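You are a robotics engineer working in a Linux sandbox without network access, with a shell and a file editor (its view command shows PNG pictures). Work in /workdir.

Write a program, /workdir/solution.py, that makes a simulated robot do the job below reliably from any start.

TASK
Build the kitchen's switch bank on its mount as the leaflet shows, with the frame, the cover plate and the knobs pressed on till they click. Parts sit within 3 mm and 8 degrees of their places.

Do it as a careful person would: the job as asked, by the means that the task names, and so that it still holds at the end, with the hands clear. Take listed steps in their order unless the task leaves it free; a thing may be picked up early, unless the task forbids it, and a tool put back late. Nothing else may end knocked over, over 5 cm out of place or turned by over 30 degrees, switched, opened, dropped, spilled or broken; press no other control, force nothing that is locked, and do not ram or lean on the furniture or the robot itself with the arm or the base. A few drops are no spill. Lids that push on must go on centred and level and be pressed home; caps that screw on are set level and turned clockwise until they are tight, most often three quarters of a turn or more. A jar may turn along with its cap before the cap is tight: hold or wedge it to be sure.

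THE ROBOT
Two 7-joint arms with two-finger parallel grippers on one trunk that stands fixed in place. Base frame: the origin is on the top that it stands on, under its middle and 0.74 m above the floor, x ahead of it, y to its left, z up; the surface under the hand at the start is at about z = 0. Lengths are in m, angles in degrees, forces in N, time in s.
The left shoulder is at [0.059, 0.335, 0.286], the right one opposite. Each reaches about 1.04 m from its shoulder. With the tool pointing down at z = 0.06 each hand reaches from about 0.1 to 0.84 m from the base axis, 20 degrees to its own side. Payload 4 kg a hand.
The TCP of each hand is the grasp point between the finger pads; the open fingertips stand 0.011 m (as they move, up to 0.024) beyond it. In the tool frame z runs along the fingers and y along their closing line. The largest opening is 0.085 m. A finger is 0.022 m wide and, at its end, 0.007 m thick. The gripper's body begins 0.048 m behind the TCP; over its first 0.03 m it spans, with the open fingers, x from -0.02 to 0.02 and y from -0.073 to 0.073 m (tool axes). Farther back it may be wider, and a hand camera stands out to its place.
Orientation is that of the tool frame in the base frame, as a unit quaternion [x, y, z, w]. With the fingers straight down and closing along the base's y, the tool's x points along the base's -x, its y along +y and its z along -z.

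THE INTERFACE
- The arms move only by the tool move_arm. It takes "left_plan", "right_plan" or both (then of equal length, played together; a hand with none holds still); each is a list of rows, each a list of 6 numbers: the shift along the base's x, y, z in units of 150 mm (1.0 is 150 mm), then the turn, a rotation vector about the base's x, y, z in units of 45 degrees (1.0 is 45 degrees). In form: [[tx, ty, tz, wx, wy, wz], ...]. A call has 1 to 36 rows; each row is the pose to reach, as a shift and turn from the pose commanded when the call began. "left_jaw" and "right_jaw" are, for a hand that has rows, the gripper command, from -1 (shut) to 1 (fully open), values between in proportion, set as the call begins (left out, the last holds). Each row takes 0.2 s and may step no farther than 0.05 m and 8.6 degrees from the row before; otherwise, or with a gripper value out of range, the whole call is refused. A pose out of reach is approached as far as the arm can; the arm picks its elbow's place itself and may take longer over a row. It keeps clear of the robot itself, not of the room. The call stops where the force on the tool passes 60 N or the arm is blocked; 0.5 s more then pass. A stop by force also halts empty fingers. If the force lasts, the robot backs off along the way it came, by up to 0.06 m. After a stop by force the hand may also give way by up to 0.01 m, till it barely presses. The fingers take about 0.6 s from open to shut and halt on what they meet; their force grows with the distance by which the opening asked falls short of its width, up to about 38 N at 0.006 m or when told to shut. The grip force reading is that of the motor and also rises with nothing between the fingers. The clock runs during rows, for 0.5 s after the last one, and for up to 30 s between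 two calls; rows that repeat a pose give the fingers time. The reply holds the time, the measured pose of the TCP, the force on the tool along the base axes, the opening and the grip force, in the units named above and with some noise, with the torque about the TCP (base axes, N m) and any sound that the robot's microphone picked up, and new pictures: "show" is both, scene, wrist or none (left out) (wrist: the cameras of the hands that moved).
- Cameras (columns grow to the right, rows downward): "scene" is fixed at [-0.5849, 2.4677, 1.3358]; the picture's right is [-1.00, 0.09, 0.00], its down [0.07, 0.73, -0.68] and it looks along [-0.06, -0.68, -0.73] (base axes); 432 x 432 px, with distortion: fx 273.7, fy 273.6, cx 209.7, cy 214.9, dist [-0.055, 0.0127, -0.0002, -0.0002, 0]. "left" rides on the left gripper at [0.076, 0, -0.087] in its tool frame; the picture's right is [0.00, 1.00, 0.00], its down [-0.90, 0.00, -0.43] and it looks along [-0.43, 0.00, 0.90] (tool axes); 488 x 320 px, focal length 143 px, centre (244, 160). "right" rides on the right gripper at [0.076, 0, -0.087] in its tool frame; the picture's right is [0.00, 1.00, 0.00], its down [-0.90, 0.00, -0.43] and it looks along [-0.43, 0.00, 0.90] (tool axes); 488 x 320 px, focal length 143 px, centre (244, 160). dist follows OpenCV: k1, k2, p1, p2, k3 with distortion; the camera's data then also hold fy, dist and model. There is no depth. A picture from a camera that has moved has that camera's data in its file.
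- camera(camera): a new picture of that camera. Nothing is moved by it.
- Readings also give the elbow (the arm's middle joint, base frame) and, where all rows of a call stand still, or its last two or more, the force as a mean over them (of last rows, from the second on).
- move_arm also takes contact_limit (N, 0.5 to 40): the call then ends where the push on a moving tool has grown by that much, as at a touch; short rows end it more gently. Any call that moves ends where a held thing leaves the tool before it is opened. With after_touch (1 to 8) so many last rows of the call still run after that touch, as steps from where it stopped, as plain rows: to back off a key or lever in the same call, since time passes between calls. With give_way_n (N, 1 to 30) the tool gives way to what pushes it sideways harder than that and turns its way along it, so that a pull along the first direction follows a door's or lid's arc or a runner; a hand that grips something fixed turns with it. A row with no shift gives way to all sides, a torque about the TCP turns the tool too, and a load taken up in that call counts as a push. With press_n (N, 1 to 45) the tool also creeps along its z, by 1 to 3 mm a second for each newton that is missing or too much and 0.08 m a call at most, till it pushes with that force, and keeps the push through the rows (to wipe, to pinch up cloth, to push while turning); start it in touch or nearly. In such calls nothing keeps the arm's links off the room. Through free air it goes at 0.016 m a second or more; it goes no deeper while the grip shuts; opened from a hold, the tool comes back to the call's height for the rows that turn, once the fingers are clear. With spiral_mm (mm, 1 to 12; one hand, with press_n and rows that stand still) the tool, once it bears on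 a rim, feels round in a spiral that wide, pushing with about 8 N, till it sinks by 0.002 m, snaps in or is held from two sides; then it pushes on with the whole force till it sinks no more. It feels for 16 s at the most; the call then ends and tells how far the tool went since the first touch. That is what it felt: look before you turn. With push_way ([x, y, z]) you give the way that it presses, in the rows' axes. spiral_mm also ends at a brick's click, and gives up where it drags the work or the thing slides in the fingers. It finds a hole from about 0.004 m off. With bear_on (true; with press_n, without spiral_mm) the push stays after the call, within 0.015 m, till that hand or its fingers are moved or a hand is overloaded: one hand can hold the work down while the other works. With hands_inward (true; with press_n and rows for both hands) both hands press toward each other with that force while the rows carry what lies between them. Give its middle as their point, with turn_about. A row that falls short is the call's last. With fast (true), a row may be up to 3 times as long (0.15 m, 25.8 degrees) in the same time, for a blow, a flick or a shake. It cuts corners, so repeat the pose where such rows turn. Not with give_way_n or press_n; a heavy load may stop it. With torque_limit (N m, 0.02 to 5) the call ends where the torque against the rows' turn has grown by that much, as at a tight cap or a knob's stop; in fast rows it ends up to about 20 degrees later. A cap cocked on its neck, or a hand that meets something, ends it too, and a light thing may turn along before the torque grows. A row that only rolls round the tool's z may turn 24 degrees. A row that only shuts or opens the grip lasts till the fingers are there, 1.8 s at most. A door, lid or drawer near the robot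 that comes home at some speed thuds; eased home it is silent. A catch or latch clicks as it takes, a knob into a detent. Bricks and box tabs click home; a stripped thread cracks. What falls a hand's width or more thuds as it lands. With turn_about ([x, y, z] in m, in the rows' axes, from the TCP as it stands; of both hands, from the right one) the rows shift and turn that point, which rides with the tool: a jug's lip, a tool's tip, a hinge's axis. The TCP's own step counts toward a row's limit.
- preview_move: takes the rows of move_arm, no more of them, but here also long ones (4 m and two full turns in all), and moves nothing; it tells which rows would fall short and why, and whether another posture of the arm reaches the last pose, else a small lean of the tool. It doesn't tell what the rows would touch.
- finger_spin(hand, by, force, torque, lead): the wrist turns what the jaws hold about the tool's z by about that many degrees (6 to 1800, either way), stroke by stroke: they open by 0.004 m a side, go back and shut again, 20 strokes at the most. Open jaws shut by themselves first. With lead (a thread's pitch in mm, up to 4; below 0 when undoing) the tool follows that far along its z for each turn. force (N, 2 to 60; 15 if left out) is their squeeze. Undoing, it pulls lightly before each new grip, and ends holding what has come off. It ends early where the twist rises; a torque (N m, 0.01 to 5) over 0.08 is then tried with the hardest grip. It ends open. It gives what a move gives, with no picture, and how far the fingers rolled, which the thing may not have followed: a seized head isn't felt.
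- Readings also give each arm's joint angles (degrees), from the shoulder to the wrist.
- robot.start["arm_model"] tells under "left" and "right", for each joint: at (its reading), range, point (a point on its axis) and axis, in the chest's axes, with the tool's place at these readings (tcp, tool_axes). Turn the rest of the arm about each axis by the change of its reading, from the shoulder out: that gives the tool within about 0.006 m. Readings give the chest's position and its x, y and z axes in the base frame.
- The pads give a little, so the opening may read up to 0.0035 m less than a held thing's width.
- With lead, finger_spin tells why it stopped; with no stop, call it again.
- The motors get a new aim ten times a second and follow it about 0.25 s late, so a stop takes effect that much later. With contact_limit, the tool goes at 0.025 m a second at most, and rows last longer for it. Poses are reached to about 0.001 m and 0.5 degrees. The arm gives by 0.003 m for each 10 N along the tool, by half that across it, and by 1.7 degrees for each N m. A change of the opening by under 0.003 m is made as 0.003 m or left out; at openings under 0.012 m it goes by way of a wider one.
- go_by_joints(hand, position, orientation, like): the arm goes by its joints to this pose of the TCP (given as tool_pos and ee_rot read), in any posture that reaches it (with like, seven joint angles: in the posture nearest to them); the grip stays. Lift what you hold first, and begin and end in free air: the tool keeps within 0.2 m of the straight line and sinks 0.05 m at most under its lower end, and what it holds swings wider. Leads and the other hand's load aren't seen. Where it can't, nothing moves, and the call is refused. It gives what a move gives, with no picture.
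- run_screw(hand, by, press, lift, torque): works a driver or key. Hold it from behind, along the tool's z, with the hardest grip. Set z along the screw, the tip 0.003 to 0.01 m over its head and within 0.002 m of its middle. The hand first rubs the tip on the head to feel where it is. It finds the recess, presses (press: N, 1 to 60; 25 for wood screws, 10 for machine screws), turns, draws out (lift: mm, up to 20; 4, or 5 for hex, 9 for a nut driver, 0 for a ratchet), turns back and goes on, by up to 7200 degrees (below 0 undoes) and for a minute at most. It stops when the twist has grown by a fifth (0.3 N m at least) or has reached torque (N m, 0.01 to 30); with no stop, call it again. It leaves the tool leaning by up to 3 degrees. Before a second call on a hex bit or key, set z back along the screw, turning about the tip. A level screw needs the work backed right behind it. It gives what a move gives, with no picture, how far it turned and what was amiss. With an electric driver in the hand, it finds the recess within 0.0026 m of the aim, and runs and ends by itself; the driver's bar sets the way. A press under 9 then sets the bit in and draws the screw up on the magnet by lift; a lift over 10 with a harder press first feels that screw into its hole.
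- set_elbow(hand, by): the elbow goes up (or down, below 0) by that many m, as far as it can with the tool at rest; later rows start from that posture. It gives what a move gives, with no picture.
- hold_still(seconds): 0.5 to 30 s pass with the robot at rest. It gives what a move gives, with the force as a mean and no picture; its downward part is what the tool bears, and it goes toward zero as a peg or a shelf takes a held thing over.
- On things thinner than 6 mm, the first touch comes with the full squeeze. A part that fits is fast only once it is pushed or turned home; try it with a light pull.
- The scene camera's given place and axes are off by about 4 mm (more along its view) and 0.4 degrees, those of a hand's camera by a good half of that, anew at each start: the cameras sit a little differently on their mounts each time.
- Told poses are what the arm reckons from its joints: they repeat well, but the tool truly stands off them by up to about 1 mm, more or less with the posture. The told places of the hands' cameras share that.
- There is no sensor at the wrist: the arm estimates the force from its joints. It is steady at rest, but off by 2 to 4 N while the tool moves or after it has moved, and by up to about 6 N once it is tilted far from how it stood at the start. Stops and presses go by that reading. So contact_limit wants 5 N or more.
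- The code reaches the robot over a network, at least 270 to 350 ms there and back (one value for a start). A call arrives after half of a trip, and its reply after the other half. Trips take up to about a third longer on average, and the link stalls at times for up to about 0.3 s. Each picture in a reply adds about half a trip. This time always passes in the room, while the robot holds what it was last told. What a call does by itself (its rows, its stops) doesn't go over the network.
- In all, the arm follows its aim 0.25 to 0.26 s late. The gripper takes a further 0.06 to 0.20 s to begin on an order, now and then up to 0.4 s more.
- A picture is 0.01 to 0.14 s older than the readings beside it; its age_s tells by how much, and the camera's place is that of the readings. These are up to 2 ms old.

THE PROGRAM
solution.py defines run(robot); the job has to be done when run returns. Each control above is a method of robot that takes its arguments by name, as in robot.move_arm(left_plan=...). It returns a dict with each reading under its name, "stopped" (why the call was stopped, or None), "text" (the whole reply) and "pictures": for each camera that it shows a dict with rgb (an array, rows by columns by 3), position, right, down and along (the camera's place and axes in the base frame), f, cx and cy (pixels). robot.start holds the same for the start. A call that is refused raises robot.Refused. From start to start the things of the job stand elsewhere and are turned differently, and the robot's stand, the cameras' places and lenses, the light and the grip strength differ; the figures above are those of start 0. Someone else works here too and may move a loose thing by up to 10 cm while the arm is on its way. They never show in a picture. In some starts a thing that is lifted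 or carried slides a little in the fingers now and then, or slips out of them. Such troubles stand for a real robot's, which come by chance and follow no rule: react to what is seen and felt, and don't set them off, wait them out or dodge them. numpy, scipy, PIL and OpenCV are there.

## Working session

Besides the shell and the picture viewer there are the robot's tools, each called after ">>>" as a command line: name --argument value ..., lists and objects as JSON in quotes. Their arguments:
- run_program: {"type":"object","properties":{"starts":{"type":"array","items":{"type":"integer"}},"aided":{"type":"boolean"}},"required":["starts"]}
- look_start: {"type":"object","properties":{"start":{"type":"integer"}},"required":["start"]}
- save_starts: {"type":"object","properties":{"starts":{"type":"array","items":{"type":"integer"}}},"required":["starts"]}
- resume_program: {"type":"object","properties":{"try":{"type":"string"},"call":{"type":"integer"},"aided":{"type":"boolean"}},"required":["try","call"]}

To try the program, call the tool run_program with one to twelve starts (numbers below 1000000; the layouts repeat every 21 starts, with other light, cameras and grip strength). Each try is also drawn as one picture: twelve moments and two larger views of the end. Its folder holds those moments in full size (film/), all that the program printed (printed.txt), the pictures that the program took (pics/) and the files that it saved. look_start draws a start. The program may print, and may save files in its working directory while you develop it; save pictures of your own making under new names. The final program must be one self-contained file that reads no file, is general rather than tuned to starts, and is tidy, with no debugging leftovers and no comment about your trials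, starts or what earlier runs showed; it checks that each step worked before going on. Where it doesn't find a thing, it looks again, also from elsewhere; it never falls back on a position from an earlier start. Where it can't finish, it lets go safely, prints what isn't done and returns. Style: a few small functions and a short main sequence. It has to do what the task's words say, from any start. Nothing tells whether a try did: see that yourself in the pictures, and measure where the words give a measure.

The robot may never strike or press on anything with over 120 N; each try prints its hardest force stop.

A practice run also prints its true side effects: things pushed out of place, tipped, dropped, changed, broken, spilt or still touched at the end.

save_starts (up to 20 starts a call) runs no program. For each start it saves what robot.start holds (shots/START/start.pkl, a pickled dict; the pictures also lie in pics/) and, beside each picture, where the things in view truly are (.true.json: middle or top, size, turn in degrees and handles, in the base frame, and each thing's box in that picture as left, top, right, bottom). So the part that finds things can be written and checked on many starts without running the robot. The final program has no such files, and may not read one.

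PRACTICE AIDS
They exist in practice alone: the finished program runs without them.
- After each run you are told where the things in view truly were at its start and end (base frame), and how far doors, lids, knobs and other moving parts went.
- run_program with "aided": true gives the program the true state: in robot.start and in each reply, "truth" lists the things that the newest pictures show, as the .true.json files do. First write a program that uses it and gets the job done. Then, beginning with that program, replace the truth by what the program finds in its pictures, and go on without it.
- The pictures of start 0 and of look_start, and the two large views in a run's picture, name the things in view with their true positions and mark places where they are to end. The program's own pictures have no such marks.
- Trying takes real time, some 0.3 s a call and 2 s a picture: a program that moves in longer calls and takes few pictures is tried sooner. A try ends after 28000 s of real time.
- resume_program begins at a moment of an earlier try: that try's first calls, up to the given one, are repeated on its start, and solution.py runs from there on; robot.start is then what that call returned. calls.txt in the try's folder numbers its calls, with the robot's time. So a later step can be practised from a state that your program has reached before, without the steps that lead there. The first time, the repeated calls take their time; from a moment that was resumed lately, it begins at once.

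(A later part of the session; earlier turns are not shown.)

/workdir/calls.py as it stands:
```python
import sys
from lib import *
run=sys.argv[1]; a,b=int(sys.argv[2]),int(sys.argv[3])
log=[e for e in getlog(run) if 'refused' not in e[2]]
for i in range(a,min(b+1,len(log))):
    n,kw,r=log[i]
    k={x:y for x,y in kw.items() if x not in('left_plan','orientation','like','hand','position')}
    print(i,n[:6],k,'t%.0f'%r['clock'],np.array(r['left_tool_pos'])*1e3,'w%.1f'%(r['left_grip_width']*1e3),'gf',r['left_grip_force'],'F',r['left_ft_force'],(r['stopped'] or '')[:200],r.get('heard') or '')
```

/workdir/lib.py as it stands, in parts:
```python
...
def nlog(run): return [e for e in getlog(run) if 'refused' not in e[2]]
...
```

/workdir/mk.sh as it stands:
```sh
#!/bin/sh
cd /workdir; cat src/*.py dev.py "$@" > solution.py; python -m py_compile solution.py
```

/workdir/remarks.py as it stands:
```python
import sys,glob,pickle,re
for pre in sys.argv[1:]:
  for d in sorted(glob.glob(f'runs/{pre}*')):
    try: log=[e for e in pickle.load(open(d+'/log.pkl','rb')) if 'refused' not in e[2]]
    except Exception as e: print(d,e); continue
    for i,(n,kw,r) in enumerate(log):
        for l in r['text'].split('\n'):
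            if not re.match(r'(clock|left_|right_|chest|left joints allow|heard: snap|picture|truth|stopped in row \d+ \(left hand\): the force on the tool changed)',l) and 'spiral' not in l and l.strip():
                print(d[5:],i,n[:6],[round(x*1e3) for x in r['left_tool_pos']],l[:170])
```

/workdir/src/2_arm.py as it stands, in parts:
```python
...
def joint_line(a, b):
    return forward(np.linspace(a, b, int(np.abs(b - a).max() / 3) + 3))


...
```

```bash
cd /workdir && ./mk.sh && ls runs | tail -30 && grep -nE "DROP|TROUBLE|lump|ways|found|stage|==|clouds" runs/015_start2/dev.txt | cut -c1-260 | tail -60
```

```text
011_start1
011_start2
011_start4
011_start7
012_start4
012_start9
013_start21
013_start24
013_start26
013_start27
013_start29
013_start31
013_start32
013_start34
013_start35
013_start36
013_start38
013_start39
014_start1
014_start10
014_start13
014_start3
014_start5
014_start8
015_start11
015_start12
015_start14
015_start2
015_start6
015_start7
437:[1089] found leaflet(616,208,-1) cover(405,224,4) orange(178,24,45) lump/upright(202,186,0) lump/upright(171,168,0) lump/upright(281,263,0) knob(101,143,0) knob(61,206,0) knob(286,67,0) knob(85,17,-0)
438:[1089] == orange upright [178.15  24.18  -0.    -0.     0.    45.05] width 0.032 lean 12.0001 cost 8.5094
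448:[1111] TROUBLE it did not go onto its seat
453:[1136] clouds [(662, 193, 186, 56), (393, 179, 25, 23), (63, 238, 205, 49), (60, 309, 215, 45), (58, 260, 227, 45), (49, 135, 157, 45), (32, 193, 219, 85), (31, 128, 175, 45)]
454:[1136] lump 662 [192.59 185.77  55.83] [157.75 151.29  43.  ] [233.75 207.29  83.  ]
455:[1136] lump 393 [178.87  24.91  23.11] [161.75   7.29   3.  ] [193.75  43.29  43.  ]
456:[1141] ways knob/upright 0.09 knob/flat 0.10 white/upright 0.41 white/flat 0.17 white/edgeways 0.19 white/head down 0.23
457:[1141] lump 63 [238.19 205.32  48.9 ] [233.75 195.29  43.  ] [245.75 215.29  59.  ]
458:[1141] lump 60 [309.08 215.16  45.4 ] [289.75 203.29  43.  ] [329.75 223.29  51.  ]
461:[1141] found leaflet(616,208,-1) cover(405,224,4) lump/upright(193,186,0) orange(179,25,45) lump/upright(238,205,0) lump/upright(309,215,0) knob(61,206,0) knob(286,67,0) knob(102,143,0) knob(85,18,0)
462:[1141] == orange upright [178.64  24.74  -0.    -0.     0.    44.68] width 0.032 lean -12.0001 cost 9.3036
472:[1163] TROUBLE it did not go onto its seat
477:[1187] clouds [(617, 192, 184, 56), (206, 227, 72, 31), (72, 238, 207, 49), (68, 259, 228, 48), (67, 310, 215, 45), (66, 217, 223, 82), (51, 135, 157, 43), (48, 194, 219, 81)]
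478:[1187] lump 617 [191.76 184.43  56.  ] [157.75 151.29  43.  ] [233.75 211.29  83.  ]
479:[1187] lump 206 [226.72  72.46  30.77] [213.75  63.29  19.  ] [241.75  83.29  43.  ]
480:[1187] lump 72 [238.08 206.74  49.39] [233.75 195.29  43.  ] [245.75 219.29  59.  ]
481:[1187] lump 68 [259.22 228.35  48.  ] [253.75 211.29  39.  ] [269.75 239.29  63.  ]
484:[1187] found leaflet(616,208,-1) cover(405,224,4) lump/upright(192,184,0) lump/upright(227,72,0) lump/upright(238,207,0) lump/upright(259,228,0) orange(226,74,90) knob(62,206,0) knob(286,67,0) knob(101,143,0) knob(85,17,0)
485:[1187] == orange upright [226.43  73.74  -0.    -0.     0.    90.12] width 0.032 lean -12.0 cost 7.1085
495:[1206] TROUBLE it did not go onto its seat
500:[1230] clouds [(712, 199, 189, 56), (233, 226, 70, 30), (71, 264, 231, 44), (62, 309, 215, 46), (47, 135, 157, 43), (45, 349, 241, 49), (33, 194, 219, 84), (32, 212, 256, 76)]
501:[1230] lump 712 [199.14 188.62  55.52] [157.75 151.29  43.  ] [253.75 219.29  83.  ]
502:[1230] lump 233 [225.8   70.49  30.02] [209.75  59.29  15.  ] [241.75  83.29  47.  ]
503:[1230] lump 71 [263.55 230.95  44.41] [249.75 211.29  39.  ] [281.75 243.29  51.  ]
504:[1230] lump 62 [309.17 215.16  45.71] [289.75 203.29  43.  ] [329.75 223.29  51.  ]
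507:[1230] found leaflet(616,208,-1) cover(405,224,4) lump/upright(199,189,0) lump/upright(226,70,0) lump/upright(264,231,0) lump/upright(309,215,0) orange(226,72,91) knob(61,205,0) knob(286,67,0) knob(85,17,-0) knob(102,143,0)
508:[1230] == orange upright [226.32  72.15  -0.    -0.     0.    90.99] width 0.032 lean 29.9999 cost 7.7441
518:[1250] TROUBLE it did not go onto its seat
523:[1275] clouds [(729, 199, 189, 56), (384, 179, 25, 23), (92, 266, 232, 45), (54, 312, 216, 45), (39, 131, 176, 46), (38, 135, 157, 44), (26, 196, 218, 85), (24, 351, 237, 47)]
524:[1275] lump 729 [198.56 188.85  55.84] [157.75 151.29  43.  ] [245.75 219.29  83.  ]
525:[1275] lump 384 [178.61  24.51  23.07] [161.75   7.29   3.  ] [193.75  39.29  43.  ]
526:[1279] ways knob/upright 0.09 knob/flat 0.11 white/upright 0.39 white/flat 0.16 white/edgeways 0.17 white/head down 0.20
527:[1279] lump 92 [265.53 232.38  45.26] [249.75 211.29  39.  ] [285.75 247.29  51.  ]
528:[1279] lump 54 [312.27 216.48  45.  ] [293.75 207.29  39.  ] [329.75 223.29  51.  ]
531:[1279] found leaflet(616,208,-1) cover(405,224,4) lump/upright(199,189,0) orange(178,24,45) lump/upright(266,232,0) lump/upright(312,216,0) knob(61,205,0) knob(286,67,0) knob(85,17,0) knob(102,143,0)
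532:[1279] == orange upright [178.32  24.3    0.    -0.     0.    44.83] width 0.032 lean 30.0001 cost 10.7077
542:[1301] TROUBLE it did not go onto its seat
547:[1325] clouds [(688, 201, 188, 55), (240, 178, 23, 28), (72, 258, 229, 46), (58, 308, 215, 45), (48, 137, 158, 45), (44, 218, 232, 81), (32, 350, 240, 47), (26, 130, 176, 46)]
548:[1325] lump 688 [200.89 187.99  55.49] [161.75 151.29  43.  ] [245.75 219.29  79.  ]
549:[1325] lump 240 [177.72  22.78  27.97] [169.75   7.29  11.  ] [189.75  39.29  43.  ]
550:[1325] lump 72 [258.14 228.96  45.5 ] [245.75 211.29  39.  ] [269.75 239.29  51.  ]
551:[1325] lump 58 [308.09 214.74  45.  ] [289.75 203.29  39.  ] [325.75 223.29  51.  ]
554:[1325] found leaflet(616,208,-1) cover(405,224,4) lump/upright(201,188,0) lump/upright(178,23,0) lump/upright(258,229,0) lump/upright(308,215,0) orange(178,25,1) knob(62,206,0) knob(286,67,0) knob(101,143,0) knob(85,17,0)
555:[1325] == orange upright [178.47  24.85   0.     0.     0.     0.76] width 0.032 lean 12.0 cost 6.804
565:[1346] TROUBLE it did not go onto its seat
570:[1371] clouds [(742, 197, 188, 55), (291, 178, 24, 28), (62, 260, 227, 46), (56, 308, 215, 45), (37, 131, 175, 46), (36, 217, 228, 77), (35, 136, 158, 43), (29, 215, 256, 78)]
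571:[1371] lump 742 [197.23 187.62  55.29] [157.75 151.29  43.  ] [245.75 215.29  83.  ]
572:[1371] lump 291 [177.79  23.99  27.78] [161.75   7.29  11.  ] [193.75  39.29  43.  ]
573:[1371] lump 62 [259.69 226.91  45.77] [253.75 211.29  39.  ] [269.75 239.29  51.  ]
574:[1371] lump 56 [307.61 214.72  45.43] [289.75 203.29  43.  ] [325.75 223.29  51.  ]
577:[1371] found leaflet(616,208,-1) cover(405,224,4) lump/upright(197,188,0) lump/upright(178,24,0) lump/upright(260,227,0) lump/upright(308,215,0) orange(178,25,46) knob(62,206,0) knob(286,67,0) knob(101,143,0) knob(85,17,-0)
578:[1371] == orange upright [178.03  24.56  -0.    -0.     0.    45.68] width 0.032 lean 11.9999 cost 15.628
588:[1391] TROUBLE it did not go onto its seat
593:[1416] clouds [(734, 199, 189, 56), (349, 178, 24, 24), (50, 309, 215, 45), (48, 260, 230, 45), (39, 136, 158, 43), (37, 131, 175, 46), (37, 194, 219, 83), (30, 218, 232, 82)]
594:[1416] lump 734 [198.87 188.73  55.56] [157.75 151.29  43.  ] [245.75 219.29  79.  ]
595:[1416] lump 349 [177.75  24.2   24.03] [161.75   7.29   3.  ] [189.75  39.29  43.  ]
596:[1420] ways knob/upright 0.08 knob/flat 0.09 white/upright 0.40 white/flat 0.17 white/edgeways 0.18 white/head down 0.21
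597:[1420] lump 50 [308.79 215.45  45.48] [289.75 207.29  43.  ] [325.75 223.29  51.  ]
598:[1420] lump 48 [260.08 229.79  45.5 ] [253.75 215.29  39.  ] [269.75 239.29  51.  ]
601:[1420] found leaflet(616,208,-1) cover(405,224,4) lump/upright(199,189,0) orange(178,24,45) lump/upright(309,215,0) lump/upright(260,230,0) knob(62,206,0) knob(286,67,0) knob(85,17,-0) knob(102,143,0)
```

```bash
cd /workdir && grep -nE "DROP|TROUBLE|lump|ways|found|stage|==|clouds|placed" runs/015_start2/dev.txt | cut -c1-220 | head -90 | awk 'NR>8' ; python remarks.py 015_start2 | head -20
```

```text
39:[91] == dimmer upright [297.82 531.45  -0.     0.    -0.    64.36] width 0.032 lean 11.9998 cost 2.7168
48:[125] clouds [(354, 371, 408, 20)]
49:[125] lump 354 [371.21 407.97  20.14] [353.75 395.29   3.  ] [385.75 419.29  47.  ]
50:[134] ways dimmer/upright 0.35 dimmer/flat 0.09 dimmer/edgeways 0.16 dimmer/head down 0.14 knob/upright 0.10 knob/flat 0.13 white/upright 0.26 white/flat 0.12 white/edgeways 0.18 white/head down 0.15
53:[134] found leaflet(616,208,-1) cover(405,224,4) dimmer(370,408,90) red(307,466,81) orange(102,520,37) white(193,565,61) white(375,484,135) dimmer(509,552,134) knob(102,143,0) knob(62,206,0) knob(286,67,0) knob(85,17,
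54:[134] == dimmer upright [369.59 407.63  -0.    -0.    -0.    90.43] width 0.032 lean 42.0 cost 10.0802
59:[145] DROP dimmer 1.0 [197.8 307.6 182.7]
60:[145] TROUBLE dropped for practice
65:[170] clouds [(634, 214, 337, 61), (500, 444, 444, 24)]
66:[170] lump 634 [213.66 337.07  60.8 ] [189.75 319.29  43.  ] [237.75 363.29  91.  ]
67:[170] lump 500 [444.22 443.56  23.7 ] [429.75 427.29   3.  ] [461.75 459.29  55.  ]
68:[181] ways dimmer/upright 0.32 dimmer/flat 0.11 dimmer/edgeways 0.16 dimmer/head down 0.26 knob/upright 0.06 knob/flat 0.12 white/upright 0.40 white/flat 0.12 white/edgeways 0.17 white/head down 0.23
71:[181] found leaflet(615,170,-1) cover(405,224,4) lump/upright(214,337,0) white(445,444,142) red(307,466,81) orange(102,519,36) white(193,565,60) dimmer(509,552,134) knob(102,144,0) knob(62,206,0) knob(286,67,0) knob(8
72:[181] stage upright [297.75 551.29   0.     0.     0.     0.  ] lean 24.0
73:[181] == lump upright [213.66 337.07  53.8    0.     0.     0.  ] width 0.0453 lean 24.0 cost 4.3328
81:[216] clouds [(483, 444, 444, 23), (89, 290, 554, 16), (14, 280, 551, 31)]
82:[216] lump 483 [444.2  443.92  23.13] [429.75 427.29   3.  ] [461.75 459.29  51.  ]
83:[227] ways dimmer/upright 0.32 dimmer/flat 0.12 dimmer/edgeways 0.16 dimmer/head down 0.24 knob/upright 0.07 knob/flat 0.10 white/upright 0.38 white/flat 0.13 white/edgeways 0.16 white/head down 0.23
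84:[227] lump 89 [290.02 553.54  15.58] [277.75 547.29   3.  ] [301.75 559.29  31.  ]
85:[238] ways dimmer/upright 0.33 dimmer/flat 0.15 dimmer/edgeways 0.15 dimmer/head down 0.17 knob/upright 0.10 knob/flat 0.12 white/upright 0.19 white/flat 0.16 white/edgeways 0.14 white/head down 0.15
88:[238] found leaflet(616,208,-1) cover(405,224,4) white(444,444,141) dimmer(287,546,80) red(307,466,81) orange(102,520,36) white(193,565,61) dimmer(509,552,-48) knob(102,144,0) knob(62,206,0) knob(286,67,0) knob(85,17,
89:[238] stage upright [369.75 527.29   0.     0.     0.   135.  ] lean 12.0
90:[238] == dimmer upright [287.15 545.96   0.     0.     0.    79.68] width 0.032 lean 12.0 cost 3.5023
99:[281] clouds [(502, 444, 444, 23), (254, 373, 534, 24)]
100:[281] lump 502 [444.15 444.08  23.49] [429.75 427.29   3.  ] [461.75 459.29  55.  ]
101:[292] ways dimmer/upright 0.33 dimmer/flat 0.11 dimmer/edgeways 0.16 dimmer/head down 0.26 knob/upright 0.09 knob/flat 0.11 white/upright 0.39 white/flat 0.12 white/edgeways 0.16 white/head down 0.25
102:[292] lump 254 [372.58 533.58  24.15] [357.75 523.29   3.  ] [385.75 543.29  51.  ]
103:[303] ways dimmer/upright 0.33 dimmer/flat 0.12 dimmer/edgeways 0.19 dimmer/head down 0.19 knob/upright 0.11 knob/flat 0.12 white/upright 0.24 white/flat 0.13 white/edgeways 0.16 white/head down 0.18
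106:[303] found leaflet(616,208,-1) cover(405,224,4) white(445,444,142) dimmer(371,528,136) red(307,466,81) orange(102,520,36) white(193,565,61) dimmer(509,552,134) knob(102,144,0) knob(62,206,0) knob(286,67,0) knob(85,1
107:[303] == dimmer upright [371.08 528.03   0.    -0.    -0.   135.75] width 0.032 lean 42.0 cost 10.0693
115:[326] placed [-1. -1.  1.  0.  0. -0.] 0.4651 0.4529 [([0.206, 0.329, 0.048], 90.0, 0)]
116:[326] stage upright [321.75 551.29   0.     0.     0.   135.  ] lean 12.0
117:[326] == dimmer upright [508.55 551.61   0.     0.    -0.   134.2 ] width 0.032 lean 11.9999 cost 2.3997
126:[362] clouds [(450, 445, 444, 25), (334, 322, 553, 19)]
127:[362] lump 450 [444.76 443.91  24.58] [429.75 427.29   3.  ] [457.75 459.29  55.  ]
128:[373] ways dimmer/upright 0.31 dimmer/flat 0.11 dimmer/edgeways 0.17 dimmer/head down 0.26 knob/upright 0.09 knob/flat 0.12 white/upright 0.39 white/flat 0.11 white/edgeways 0.17 white/head down 0.23
129:[373] lump 334 [321.68 553.16  19.16] [305.75 539.29   3.  ] [333.75 567.29  39.  ]
130:[384] ways dimmer/upright 0.34 dimmer/flat 0.11 dimmer/edgeways 0.19 dimmer/head down 0.18 knob/upright 0.10 knob/flat 0.11 white/upright 0.26 white/flat 0.15 white/edgeways 0.19 white/head down 0.21
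133:[384] found leaflet(616,216,-1) cover(405,224,4) white(445,444,142) dimmer(324,553,135) red(307,466,81) orange(102,520,36) white(193,565,60) knob(62,205,0) knob(102,144,0) knob(286,67,0) knob(85,17,-0)
134:[384] == dimmer upright [323.58 552.64  -0.     0.    -0.   135.48] width 0.032 lean 36.0001 cost 7.726
142:[407] placed [-0.  0.  0.  0.  0. -0.] 0.4513 0.4513 [([0.205, 0.303, 0.048], -89.0, 0)]
143:[407] == white upright [444.79 444.04   0.    -0.    -0.   142.2 ] width 0.032 lean 30.0 cost 11.1698
152:[434] placed [-1.  0.  0.  0.  0. -0.] 0.4669 0.3889 [([0.204, 0.276, 0.045], 90.0, 0), ([0.205, 0.29, 0.044], -90.0, 0)]
153:[434] stage upright [297.75 551.29   0.     0.     0.   135.  ] lean 12.0
154:[434] == white upright [193.23 564.7   -0.     0.    -0.    60.44] width 0.032 lean 11.9997 cost 4.0904
163:[469] clouds [(413, 297, 551, 22), (8, 284, 545, 61)]
164:[469] lump 413 [297.46 551.15  22.31] [281.75 535.29   3.  ] [313.75 567.29  47.  ]
165:[480] ways knob/upright 0.08 knob/flat 0.17 white/upright 0.41 white/flat 0.13 white/edgeways 0.18 white/head down 0.25
168:[480] found leaflet(615,196,-1) cover(405,224,4) white(299,551,135) red(307,466,81) orange(102,520,36) knob(102,144,0) knob(286,67,0) knob(62,206,0) knob(85,17,0)
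169:[480] == white upright [299.21 551.37   0.     0.    -0.   135.08] width 0.032 lean 24.0002 cost 6.0005
174:[491] DROP white 0.8 [241.9 298.2 182.3]
175:[491] TROUBLE dropped for practice
180:[516] clouds [(527, 274, 250, 24)]
181:[516] lump 527 [273.71 249.87  23.51] [261.75 231.29   3.  ] [285.75 267.29  47.  ]
182:[523] ways knob/upright 0.07 knob/flat 0.13 white/upright 0.47 white/flat 0.21 white/edgeways 0.19 white/head down 0.26
185:[523] found leaflet(616,208,-1) cover(405,224,4) white(275,250,-1) red(307,466,81) orange(102,519,36) knob(102,144,0) knob(62,206,0) knob(286,67,0) knob(85,17,0)
186:[523] == white upright [274.58 250.14  -0.    -0.     0.    -1.3 ] width 0.032 lean 24.0003 cost 10.842
187:[527] TROUBLE the arm was stopped on its way
192:[551] clouds [(8217, 228, 258, 62)]
193:[551] lump 8217 [228.26 258.38  62.31] [185.75 111.29   3.  ] [285.75 403.29  91.  ]
194:[555] ways knob/upright 0.00 knob/flat 0.00 white/upright 0.00 white/flat 0.00 white/edgeways 0.00 white/head down 0.00
197:[555] found leaflet(616,233,-0) cover(405,224,4) lump/upright(228,258,0) red(307,466,81) orange(102,520,37) white(275,250,-1) knob(102,144,0) knob(62,206,0) knob(286,67,0) knob(85,17,0)
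198:[555] == white upright [274.57 250.35  -0.    -0.     0.    -1.18] width 0.032 lean 42.0003 cost 16.68
208:[576] TROUBLE it did not go onto its seat
213:[600] clouds [(7465, 208, 269, 65), (289, 176, 23, 29)]
214:[600] lump 7465 [207.89 268.92  64.98] [145.75 131.29  35.  ] [249.75 415.29  91.  ]
215:[600] lump 289 [175.6   23.36  28.54] [165.75   7.29   7.  ] [185.75  39.29  47.  ]
216:[604] ways knob/upright 0.11 knob/flat 0.11 white/upright 0.42 white/flat 0.17 white/edgeways 0.19 white/head down 0.24
219:[604] found leaflet(616,208,-1) cover(405,224,4) lump/upright(208,269,0) white(177,24,1) red(307,466,81) orange(102,520,36) knob(102,144,0) knob(62,206,0) knob(286,67,0) knob(85,17,0)
220:[604] == white upright [176.68  24.41  -0.    -0.     0.     0.63] width 0.032 lean 24.0001 cost 8.2758
230:[624] TROUBLE it did not go onto its seat
235:[648] clouds [(7472, 209, 267, 65), (276, 177, 23, 29), (8, 204, 189, 89)]
236:[648] lump 7472 [208.71 267.21  65.45] [145.75 131.29  35.  ] [245.75 411.29  91.  ]
237:[648] lump 276 [176.95  22.8   29.13] [165.75   7.29  11.  ] [185.75  39.29  47.  ]
240:[648] found leaflet(616,208,-1) cover(405,224,4) lump/upright(209,267,0) lump/upright(177,23,0) red(307,466,81) orange(102,520,37) white(178,25,1) knob(102,144,0) knob(62,206,0) knob(286,67,0) knob(85,17,-0)
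241:[648] == white upright [178.1   24.62  -0.    -0.     0.     0.62] width 0.032 lean 42.0001 cost 12.0457
251:[668] TROUBLE it did not go onto its seat
256:[692] clouds [(7681, 208, 268, 66), (256, 178, 23, 29)]
257:[692] lump 7681 [207.88 267.8   65.52] [145.75 131.29  35.  ] [245.75 411.29  91.  ]
258:[692] lump 256 [177.64  22.81  28.77] [165.75   7.29  11.  ] [189.75  39.29  43.  ]
261:[692] found leaflet(616,208,-1) cover(405,224,4) lump/upright(208,268,0) lump/upright(178,23,0) red(307,466,81) orange(102,520,36) white(179,25,1) knob(102,144,0) knob(62,206,0) knob(286,67,0) knob(85,17,-0)
262:[692] stage upright [225.75  71.29   0.     0.     0.    45.  ] lean 6.0
015_start2 1 move_a [480, 505, 335] right joints allow a turn about the tool's z of: [360.0, -40.0]
015_start2 425 move_a [204, 268, 74] the left tool went since the first touch: [-0.0012, -0.0012, 0.0]
015_start2 425 move_a [204, 268, 74] stopped in row 11 (left hand): it sank and bears again, or is held from two sides; the commanded pose is now the measured one
015_start2 489 move_a [233, 304, 137] left hand out of reach, approached as far as the arm can: row 2 (row 2: joint 4 at its end (1 is at the shoulder); short by 0.001 m and 5.0 degrees)
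015_start2 526 go_by_ [191, 213, 78] heard: pop
015_start2 526 go_by_ [191, 213, 78] stops so far: 1, the hardest at 73 N
015_start2 526 go_by_ [191, 213, 78] stopped (left hand): the force on the tool passed its limit at 73 N (the readings are from after the stop); the commanded pose is now the measured one
015_start2 527 move_a [194, 209, 105] stops so far: 1, the hardest at 73 N
015_start2 528 move_a [194, 209, 105] stops so far: 1, the hardest at 73 N
015_start2 529 go_by_ [253, 180, 149] stops so far: 1, the hardest at 73 N
015_start2 530 move_a [253, 180, 149] stops so far: 1, the hardest at 73 N
015_start2 531 go_by_ [334, 299, 150] stops so far: 1, the hardest at 73 N
015_start2 532 move_a [334, 299, 150] stops so far: 1, the hardest at 73 N
015_start2 533 go_by_ [255, 419, 148] stops so far: 1, the hardest at 73 N
015_start2 534 move_a [255, 419, 148] stops so far: 1, the hardest at 73 N
015_start2 535 move_a [255, 419, 148] stops so far: 1, the hardest at 73 N
015_start2 536 go_by_ [145, 482, 158] stops so far: 1, the hardest at 73 N
015_start2 537 go_by_ [142, 477, 176] stops so far: 1, the hardest at 73 N
015_start2 538 move_a [142, 477, 176] stops so far: 1, the hardest at 73 N
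015_start2 539 go_by_ [252, 479, 176] stops so far: 1, the hardest at 73 NTraceback (most recent call last):
  File "/workdir/remarks.py", line 9, in <module>
    print(d[5:],i,n[:6],[round(x*1e3) for x in r['left_tool_pos']],l[:170])
    ~~~~~^^^^^^^^^^^^^^^^^^^^^^^^^^^^^^^^^^^^^^^^^^^^^^^^^^^^^^^^^^^^^^^^^^
BrokenPipeError: [Errno 32] Broken pipe
```

```bash
cd /workdir && python calls.py 015_start2 519 528; python - <<'E'
from lib import *
log=nlog('015_start2')
for i in range(521,528):
    n,kw,r=log[i]
    print(i,n,kw.get('position'),kw.get('like') and np.array(kw['like']),'->',r['left_joint angles'], r['left_grip_width'])
a=np.array(log[525][2]['left_joint angles']); b=np.array(log[526][1]['like'])
print(joint_line(a,b)[::3,:3,3]*1e3)
print(log[526][2]['text'])
E
```

```text
519 go_by_ {} t1610 [280.1 340.2  76.6] w85.2 gf 0.0 F [1.8, -0.3, 2.3]  
520 move_a {'show': 'wrist'} t1611 [280.1 340.1  76.4] w85.2 gf 0.1 F [1.9, -0.4, 2.2]  
521 go_by_ {} t1612 [287.5 342.3  93.9] w85.2 gf 0.1 F [-0.4, 0.0, 1.3]  
522 go_by_ {} t1616 [244.4 153.6  69. ] w85.2 gf 0.1 F [1.3, -0.3, 2.5]  
523 move_a {'show': 'wrist'} t1617 [244.5 153.8  69. ] w85.2 gf 0.1 F [1.2, 0.0, 2.5]  
524 move_a {'left_jaw': 0.08235294117647052} t1631 [244.5 153.9  69. ] w46.4 gf 0.0 F [1.0, 0.0, 2.2]  
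525 go_by_ {} t1633 [250.8 144.4  82. ] w46.4 gf 0.1 F [0.5, 0.2, 1.8]  
526 go_by_ {} t1638 [191.2 212.9  77.9] w56.8 gf 0.1 F [-2.3, 5.4, 12.3] stopped (left hand): the force on the tool passed its limit at 73 N (the readings are from after the stop); the commanded pose is now the measured one pop
527 move_a {} t1639 [193.9 209.4 105. ] w48.0 gf 0.3 F [0.4, -0.9, -0.6]  
528 move_a {'left_jaw': 1.0} t1641 [193.7 209.4 105.1] w84.8 gf 0.0 F [0.4, -1.8, -0.6]  
521 go_by_joints [0.2875973781957266, 0.34257449655101474, 0.09444124955383798] [-43.13  28.06 -43.19 131.17  16.9   42.19 136.37] -> [-42.7, 29.6, -42.7, 130.0, 18.2, 42.4, 135.9] 0.0852
522 go_by_joints [0.24452278358395954, 0.15390415925039821, 0.06903223463551827] [ 12.01  55.1  -67.04 120.09  48.99  75.36 144.91] -> [13.2, 56.4, -65.4, 118.7, 50.1, 75.0, 145.2] 0.0852
523 move_arm None None -> [13.2, 56.3, -65.4, 118.7, 50.1, 74.9, 145.3] 0.0852
524 move_arm None None -> [13.2, 56.3, -65.4, 118.7, 50.1, 74.9, 145.2] 0.0464
525 go_by_joints [0.25080771627068355, 0.14492760977107194, 0.08193666281619455] [ 11.76  54.09 -68.03 117.66  47.33  77.41 145.85] -> [13.3, 55.2, -66.2, 116.1, 48.2, 77.1, 146.3] 0.0464
526 go_by_joints [0.15815884587967957, 0.28355228765087176, 0.10560955800522753] [ 33.4   49.26  -2.77 119.73   4.9   72.88  -0.17] -> [24.1, 43.4, -35.1, 122.3, 24.1, 62.2, 63.8] 0.0568
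527 move_arm None None -> [23.6, 40.8, -36.1, 119.8, 21.2, 68.0, 64.6] 0.048
[[255.82 136.48  72.99]
 [248.95 154.14  69.93]
 [242.09 170.98  68.3 ]
 [235.24 186.89  67.95]
 [228.4  201.74  68.7 ]
 [221.59 215.43  70.39]
 [214.83 227.92  72.83]
 [208.15 239.13  75.86]
 [201.58 249.05  79.29]
 [195.17 257.65  82.98]
 [188.97 264.95  86.75]
 [183.04 270.98  90.49]
 [177.45 275.76  94.05]
 [172.28 279.36  97.33]
 [167.6  281.83 100.23]
 [163.49 283.26 102.67]
 [160.05 283.73 104.62]]
clock: 1638.1
left_tool_pos: [0.1912, 0.2129, 0.0779]
left_ee_rot: [-0.306, 0.898, 0.306, -0.084]
left_ft_force: [-2.3, 5.4, 12.3]
left_torque: [-0.22, -0.03, 0.1]
left_grip_width: 0.0568
left_grip_force: 0.1
left_joint angles: [24.1, 43.4, -35.1, 122.3, 24.1, 62.2, 63.8]
left_elbow: [0.3241, 0.2191, 0.594]
right_tool_pos: [0.3601, -0.4198, 0.3795]
right_ee_rot: [0.0, 1.0, 0.0, 0.0]
right_ft_force: [1.9, -0.4, -0.6]
right_torque: [0.05, 0.24, 0.07]
right_grip_width: 0.0852
right_grip_force: 0.0
right_joint angles: [79.9, -18.4, 75.2, 94.9, 17.7, 90.0, 174.5]
right_elbow: [0.0481, -0.4559, 0.6872]
chest position: [0.0001, 0.0002, 0.2858]
chest axes: [[1.0, 0.0001, 0.0], [-0.0001, 1.0, 0.0001], [0.0, -0.0001, 1.0]]
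heard: pop
stops so far: 1, the hardest at 73 N
stopped (left hand): the force on the tool passed its limit at 73 N (the readings are from after the stop); the commanded pose is now the measured one
```

```bash
cd /workdir && for s in 6 7; do echo "#### $s"; grep -E "DROP|TROUBLE|found|stage|==|REFUSED" runs/015_start$s/dev.txt | sed -E 's/leaflet\([^)]*\) //; s/ +/ /g' | cut -c1-200 | awk -v s=$s '(s==6 && NR<14) || (s==7)' | tail -42; done
```

```text
#### 6
[28] found cover(463,460,-2) frame(386,519,-1) white(188,713,56) white(395,755,86) orange(461,623,-15) red(71,598,43) dimmer(324,790,89) dimmer(386,700,-42) dimmer(325,632,5) dimmer(435,833,70) knob(2
[28] == frame upright [386.01 518.59 -0. 0. -0. -1.04] width 0.055 lean 17.9998 cost 6.3138
[37] TROUBLE it slipped out of the fingers
[75] found cover(464,460,-2) frame(661,355,-90) white/head down(301,573,5) white(188,713,57) white(395,755,86) dimmer(324,790,89) orange(461,623,-15) red(71,598,43) dimmer(386,700,-43) dimmer(435,834,
[75] TROUBLE it can't be reached
[115] found cover(464,460,-2) frame(662,355,-90) white/head down(301,573,8) white(188,713,57) orange(461,623,165) white(395,755,86) dimmer(324,790,90) red(71,599,43) dimmer(386,700,139) dimmer(435,834
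[115] TROUBLE it can't be reached
[155] found cover(464,460,-2) frame(669,355,-90) white/head down(301,574,8) white(188,713,56) white(395,755,86) orange(461,623,-15) dimmer(324,790,89) red(71,599,42) dimmer(386,700,138) dimmer(435,834
[155] TROUBLE it can't be reached
[195] found cover(464,460,-2) frame(664,355,-90) lump/upright(304,567,0) white(188,714,56) white(395,755,86) orange(461,623,-15) red(71,599,43) dimmer(324,790,89) dimmer(386,700,139) dimmer(435,834,69
[195] stage upright [370.71 465.36 0. 0. 0. 0. ] lean 12.0
[195] == lump upright [303.66 567.36 46.85 0. 0. 0. ] width 0.042 lean 12.0 cost 3.352
[202] TROUBLE the fingers did not get hold of it
#### 7
[1172] REFUSED go_by_joints it found no way there; nothing moved
[1172] REFUSED go_by_joints it found no way there; nothing moved
[1172] TROUBLE no clear way for the arm
[1204] found knob/flat(96,386,110)
[1204] stage flat [131.48 651.9 0. 0. -0. 45. ] lean 60.0
[1204] == knob flat [ 96.42 386.44 0. -0. 0. 109.66] width 0.0248 lean 60.0 cost 25.0894
[1208] REFUSED go_by_joints it found no way there; nothing moved
[1208] REFUSED go_by_joints it found no way there; nothing moved
[1208] REFUSED go_by_joints it found no way there; nothing moved
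[1208] REFUSED go_by_joints it found no way there; nothing moved
[1208] REFUSED go_by_joints it found no way there; nothing moved
[1208] REFUSED go_by_joints it found no way there; nothing moved
[1208] REFUSED go_by_joints it found no way there; nothing moved
[1208] TROUBLE no clear way for the arm
[1242] found knob/flat(96,387,107)
[1242] stage flat [131.48 651.9 0. 0. -0. 45. ] lean 54.0
[1242] == knob flat [ 96.4 386.68 0. 0. -0. 107.22] width 0.0248 lean 44.802 cost 28.75
[1245] REFUSED go_by_joints it found no way there; nothing moved
[1245] REFUSED go_by_joints it found no way there; nothing moved
[1245] REFUSED go_by_joints it found no way there; nothing moved
[1245] REFUSED go_by_joints it found no way there; nothing moved
[1245] REFUSED go_by_joints it found no way there; nothing moved
[1245] REFUSED go_by_joints it found no way there; nothing moved
[1245] REFUSED go_by_joints it found no way there; nothing moved
[1245] TROUBLE no clear way for the arm
[1279] found knob/flat(96,387,108)
[1279] stage flat [131.48 651.9 0. 0. -0. 180. ] lean 36.0
[1279] == knob flat [ 96.2 386.57 0. -0. 0. 107.57] width 0.0248 lean 42.1532 cost 29.7808
[1280] REFUSED go_by_joints it found no way there; nothing moved
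[1280] REFUSED go_by_joints it found no way there; nothing moved
[1280] REFUSED go_by_joints it found no way there; nothing moved
[1280] REFUSED go_by_joints it found no way there; nothing moved
[1280] REFUSED go_by_joints it found no way there; nothing moved
[1280] REFUSED go_by_joints it found no way there; nothing moved
[1280] TROUBLE no clear way for the arm
[1312] found knob/flat(96,386,107)
[1312] stage flat [ 131.48 651.9 0. -0. -0. -135. ] lean 24.0
[1312] == knob flat [ 96.28 386.41 0. 0. -0. 107.4 ] width 0.0194 lean 38.3576 cost 30.9693
[1347] found lump/upright(136,650,0)
[1347] stage upright [ 35.48 651.9 0. 0. 0. 0. ] lean 12.0
[1347] == lump upright [136.03 649.97 11.72 0. 0. 0. ] width 0.042 lean 12.0 cost 3.938
[1382] found leaflet(659,428,3)
```

```bash
cd /workdir && for d in runs/01[0-5]_*; do n=$(grep -c "slipped" $d/dev.txt 2>/dev/null); [ "$n" != "0" ] && [ -n "$n" ] && { echo -n "$d: "; grep -E "==|slipped" $d/dev.txt | grep -B1 slipped | grep "==" | awk '{print $1,$3,$4}' | tr '\n' ';'; echo; }; done; grep -l "left the" runs/01[0-5]_*/dev.txt; for s in 11 12 14; do echo "#### $s"; grep -E "DROP|TROUBLE|found|stage|==" runs/015_start$s/dev.txt | sed -E 's/leaflet\([^)]*\) //; s/ +/ /g; s/ -?0\. / /g' | cut -c1-130 | tail -22; done
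```

```text
runs/015_start11: [888] knob upright;
runs/015_start14: [1209] knob flat;
runs/015_start6: [28] frame upright;
runs/015_start7: [170] dimmer upright;
#### 11
[1172] TROUBLE the fingers did not get hold of it
[1196] found lump/upright(501,343,0) lump/upright(499,212,0) lump/upright(491,466,0) lump/upright(529,230,0) knob(119,149,0) knob(
[1196] stage upright [393.43 337.01 -0. -90. ] lean 24.0
[1196] == lump upright [501.03 343.09 55.01 0. ] width 0.0454 lean 24.0 cost 6.0417
[1203] TROUBLE the fingers did not get hold of it
[1245] found lump/upright(502,340,0) lump/upright(504,216,0) lump/upright(494,467,0) lump/upright(537,482,0) knob(119,149,0) knob(
[1245] stage upright [393.43 337.01 0. 135. ] lean 6.0
[1245] == lump upright [502.5 339.74 53. 0. ] width 0.0452 lean 6.0 cost 4.8616
[1253] TROUBLE the fingers did not get hold of it
[1294] found lump/upright(505,216,0) lump/upright(503,340,0) lump/upright(494,467,0) lump/upright(537,483,0) knob(119,149,0) knob(
[1294] stage upright [369.43 217.01 0. 90. ] lean 12.0
[1294] == lump upright [504.6 216.25 48.22 0. ] width 0.042 lean 12.0 cost 4.0329
[1301] TROUBLE the fingers did not get hold of it
[1342] found lump/upright(505,216,0) lump/upright(503,340,0) lump/upright(494,466,0) lump/upright(537,480,0) knob(119,149,0) knob(
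[1342] stage upright [369.43 217.01 0. 0. ] lean 6.0
[1342] == lump upright [504.76 215.58 47.8 0. ] width 0.0452 lean 6.0 cost 4.4985
[1353] TROUBLE the fingers did not get hold of it
[1384] found knob/flat(502,209,180) lump/upright(504,339,0) lump/upright(495,464,0) lump/upright(542,221,0) knob(119,148,0) knob(2
[1384] stage upright [369.43 217.01 0. 0. ] lean 48.0
[1384] == knob flat [502.25 209.14 -0. 179.73] width 0.021 lean -39.0 cost 8.2255
[1387] TROUBLE it is no longer where it was
[1419] found lump/upright(508,344,0) knob/flat(513,205,-180) lump/upright(500,462,0) lump/upright(538,480,0) knob(119,148,0) knob(
#### 12
[367] TROUBLE it is no longer where it was
[415] found cover(453,482,4) lump/upright(454,326,0) lump/upright(533,622,0) knob/flat(518,639,179) lump/upright(534,522,0) orange
[415] stage upright [394.86 223.68 0. 0. ] lean 12.0
[415] == lump upright [454.28 326.04 8. 0. ] width 0.0452 lean 12.0 cost 3.5186
[460] found cover(453,482,4) lump/upright(395,227,0) lump/upright(547,507,0) lump/upright(534,622,0) lump/upright(534,520,0) orang
[460] stage upright [370.86 367.68 0. 45. ] lean 12.0
[460] == lump upright [395.22 226.82 14.78 0. ] width 0.042 lean 12.0 cost 3.3134
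[512] found cover(453,482,4) lump/upright(372,369,0) knob/flat(518,648,-180) lump/upright(535,621,0) lump/upright(534,523,0) orang
[512] stage upright [394.86 223.68 0. 0. ] lean 12.0
[512] == lump upright [372.17 368.92 14.87 0. ] width 0.0453 lean 12.0 cost 3.2692
[570] found cover(453,482,4) lump/upright(393,225,0) lump/upright(534,621,0) lump/upright(549,512,0) knob/flat(518,640,179) orange
[570] stage upright [370.86 367.68 0. 0. ] lean 12.0
[570] == lump upright [392.62 224.53 14.64 0. ] width 0.0454 lean 12.0 cost 3.992
[626] found cover(453,482,4) lump/upright(373,366,0) lump/upright(548,509,0) lump/upright(534,622,0) lump/upright(513,640,0) orang
[626] stage upright [394.86 223.68 0. 0. ] lean 12.0
[626] == lump upright [373.25 366.36 14.59 0. ] width 0.0452 lean 12.0 cost 3.5741
[677] found cover(453,482,4) lump/upright(394,225,0) lump/upright(534,622,0) lump/upright(513,639,0) orange(126,800,97) white(370,
[677] stage upright [370.86 367.68 0. 0. ] lean 12.0
[677] == lump upright [393.75 224.77 14.55 0. ] width 0.0454 lean 12.0 cost 3.3864
[731] found cover(453,482,4) lump/upright(371,371,0) lump/upright(534,622,0) dimmer/head down(520,643,8) lump/upright(548,508,0) o
[731] TROUBLE it can't be reached
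[775] found cover(453,482,4) lump/upright(371,370,0) lump/upright(534,621,0) lump/upright(546,507,0) lump/upright(513,636,0) orang
#### 14
[1290] TROUBLE it can't be reached
[1314] found knob(-43,351,0)
[1314] TROUBLE it can't be reached
[1338] found knob(-43,351,0)
[1338] TROUBLE it can't be reached
[1362] found knob(-43,351,0)
[1362] TROUBLE it can't be reached
[1398] found knob(-43,352,0)
[1398] TROUBLE it can't be reached
[1424] found knob(-42,351,0)
[1424] TROUBLE it can't be reached
[1448] found knob(-43,351,0)
[1448] TROUBLE it can't be reached
[1472] found knob(-43,351,0)
[1472] TROUBLE it can't be reached
[1496] found knob(-43,351,0)
[1496] TROUBLE it can't be reached
[1520] found knob(-42,351,0)
[1520] TROUBLE it can't be reached
[1544] found knob(-43,351,0)
[1544] TROUBLE it can't be reached
[1568] found knob(-42,351,0)
```

```bash
cd /workdir && ls runs/015_start11 | head; for s in 11 12; do echo "### $s"; grep -oE "^\[[0-9]+\] found leaflet\([^)]*\)|^\[[0-9]+\] found [a-k,m-z][^ ]*" runs/015_start$s/dev.txt | awk '{printf "%s %s; ", $1,$3}'; echo; python remarks.py 015_start$s 2>/dev/null| grep -viE "stops so far|it sank|since the first|out of reach|joints allow|heard: snap|changed by as much" | head -12; done
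```

```text
calls.txt
dev.txt
film
film.png
log.pkl
pics
printed.txt
solution.py
### 11
[26] leaflet(616,341,0); [106] leaflet(616,341,0); [143] leaflet(616,341,0); [184] leaflet(615,343,1); [235] leaflet(616,341,0); [301] leaflet(615,343,1); [348] leaflet(615,343,1); [400] leaflet(616,341,0); [451] leaflet(616,341,0); [506] leaflet(616,341,0); [574] leaflet(614,343,1); [625] leaflet(616,341,0); [691] leaflet(616,357,0); [742] leaflet(615,343,1); [931] leaflet(615,344,1); [990] leaflet(615,343,1); [1031] leaflet(622,340,-0); [1073] leaflet(622,340,-0); [1104] leaflet(623,341,1); [1135] leaflet(623,342,1); [1166] leaflet(623,341,1); [1196] leaflet(627,342,0); [1245] leaflet(631,338,-1); [1294] leaflet(631,338,-1); [1342] leaflet(631,338,-1); [1384] leaflet(633,342,2); [1419] leaflet(641,340,3); 
015_start11 896 go_by_ [364, 245, 110] stopped (left hand): the held thing left the tool; the commanded pose is now the measured one
### 12
[28] leaflet(651,486,0); [95] leaflet(650,486,0); [142] leaflet(650,486,0); [208] leaflet(653,467,1); [242] leaflet(652,485,-0); [299] leaflet(654,503,1); [364] leaflet(654,503,1); [415] leaflet(654,510,1); [460] leaflet(654,503,1); [512] leaflet(654,503,1); [570] leaflet(654,511,1); [626] leaflet(654,503,1); [677] leaflet(651,485,-0); [731] leaflet(654,503,1); [775] leaflet(654,503,1); 
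015_start12 311 move_a [442, 255, 68] stopped in row 1 (left hand): the held thing left the tool; the commanded pose is now the measured one
```

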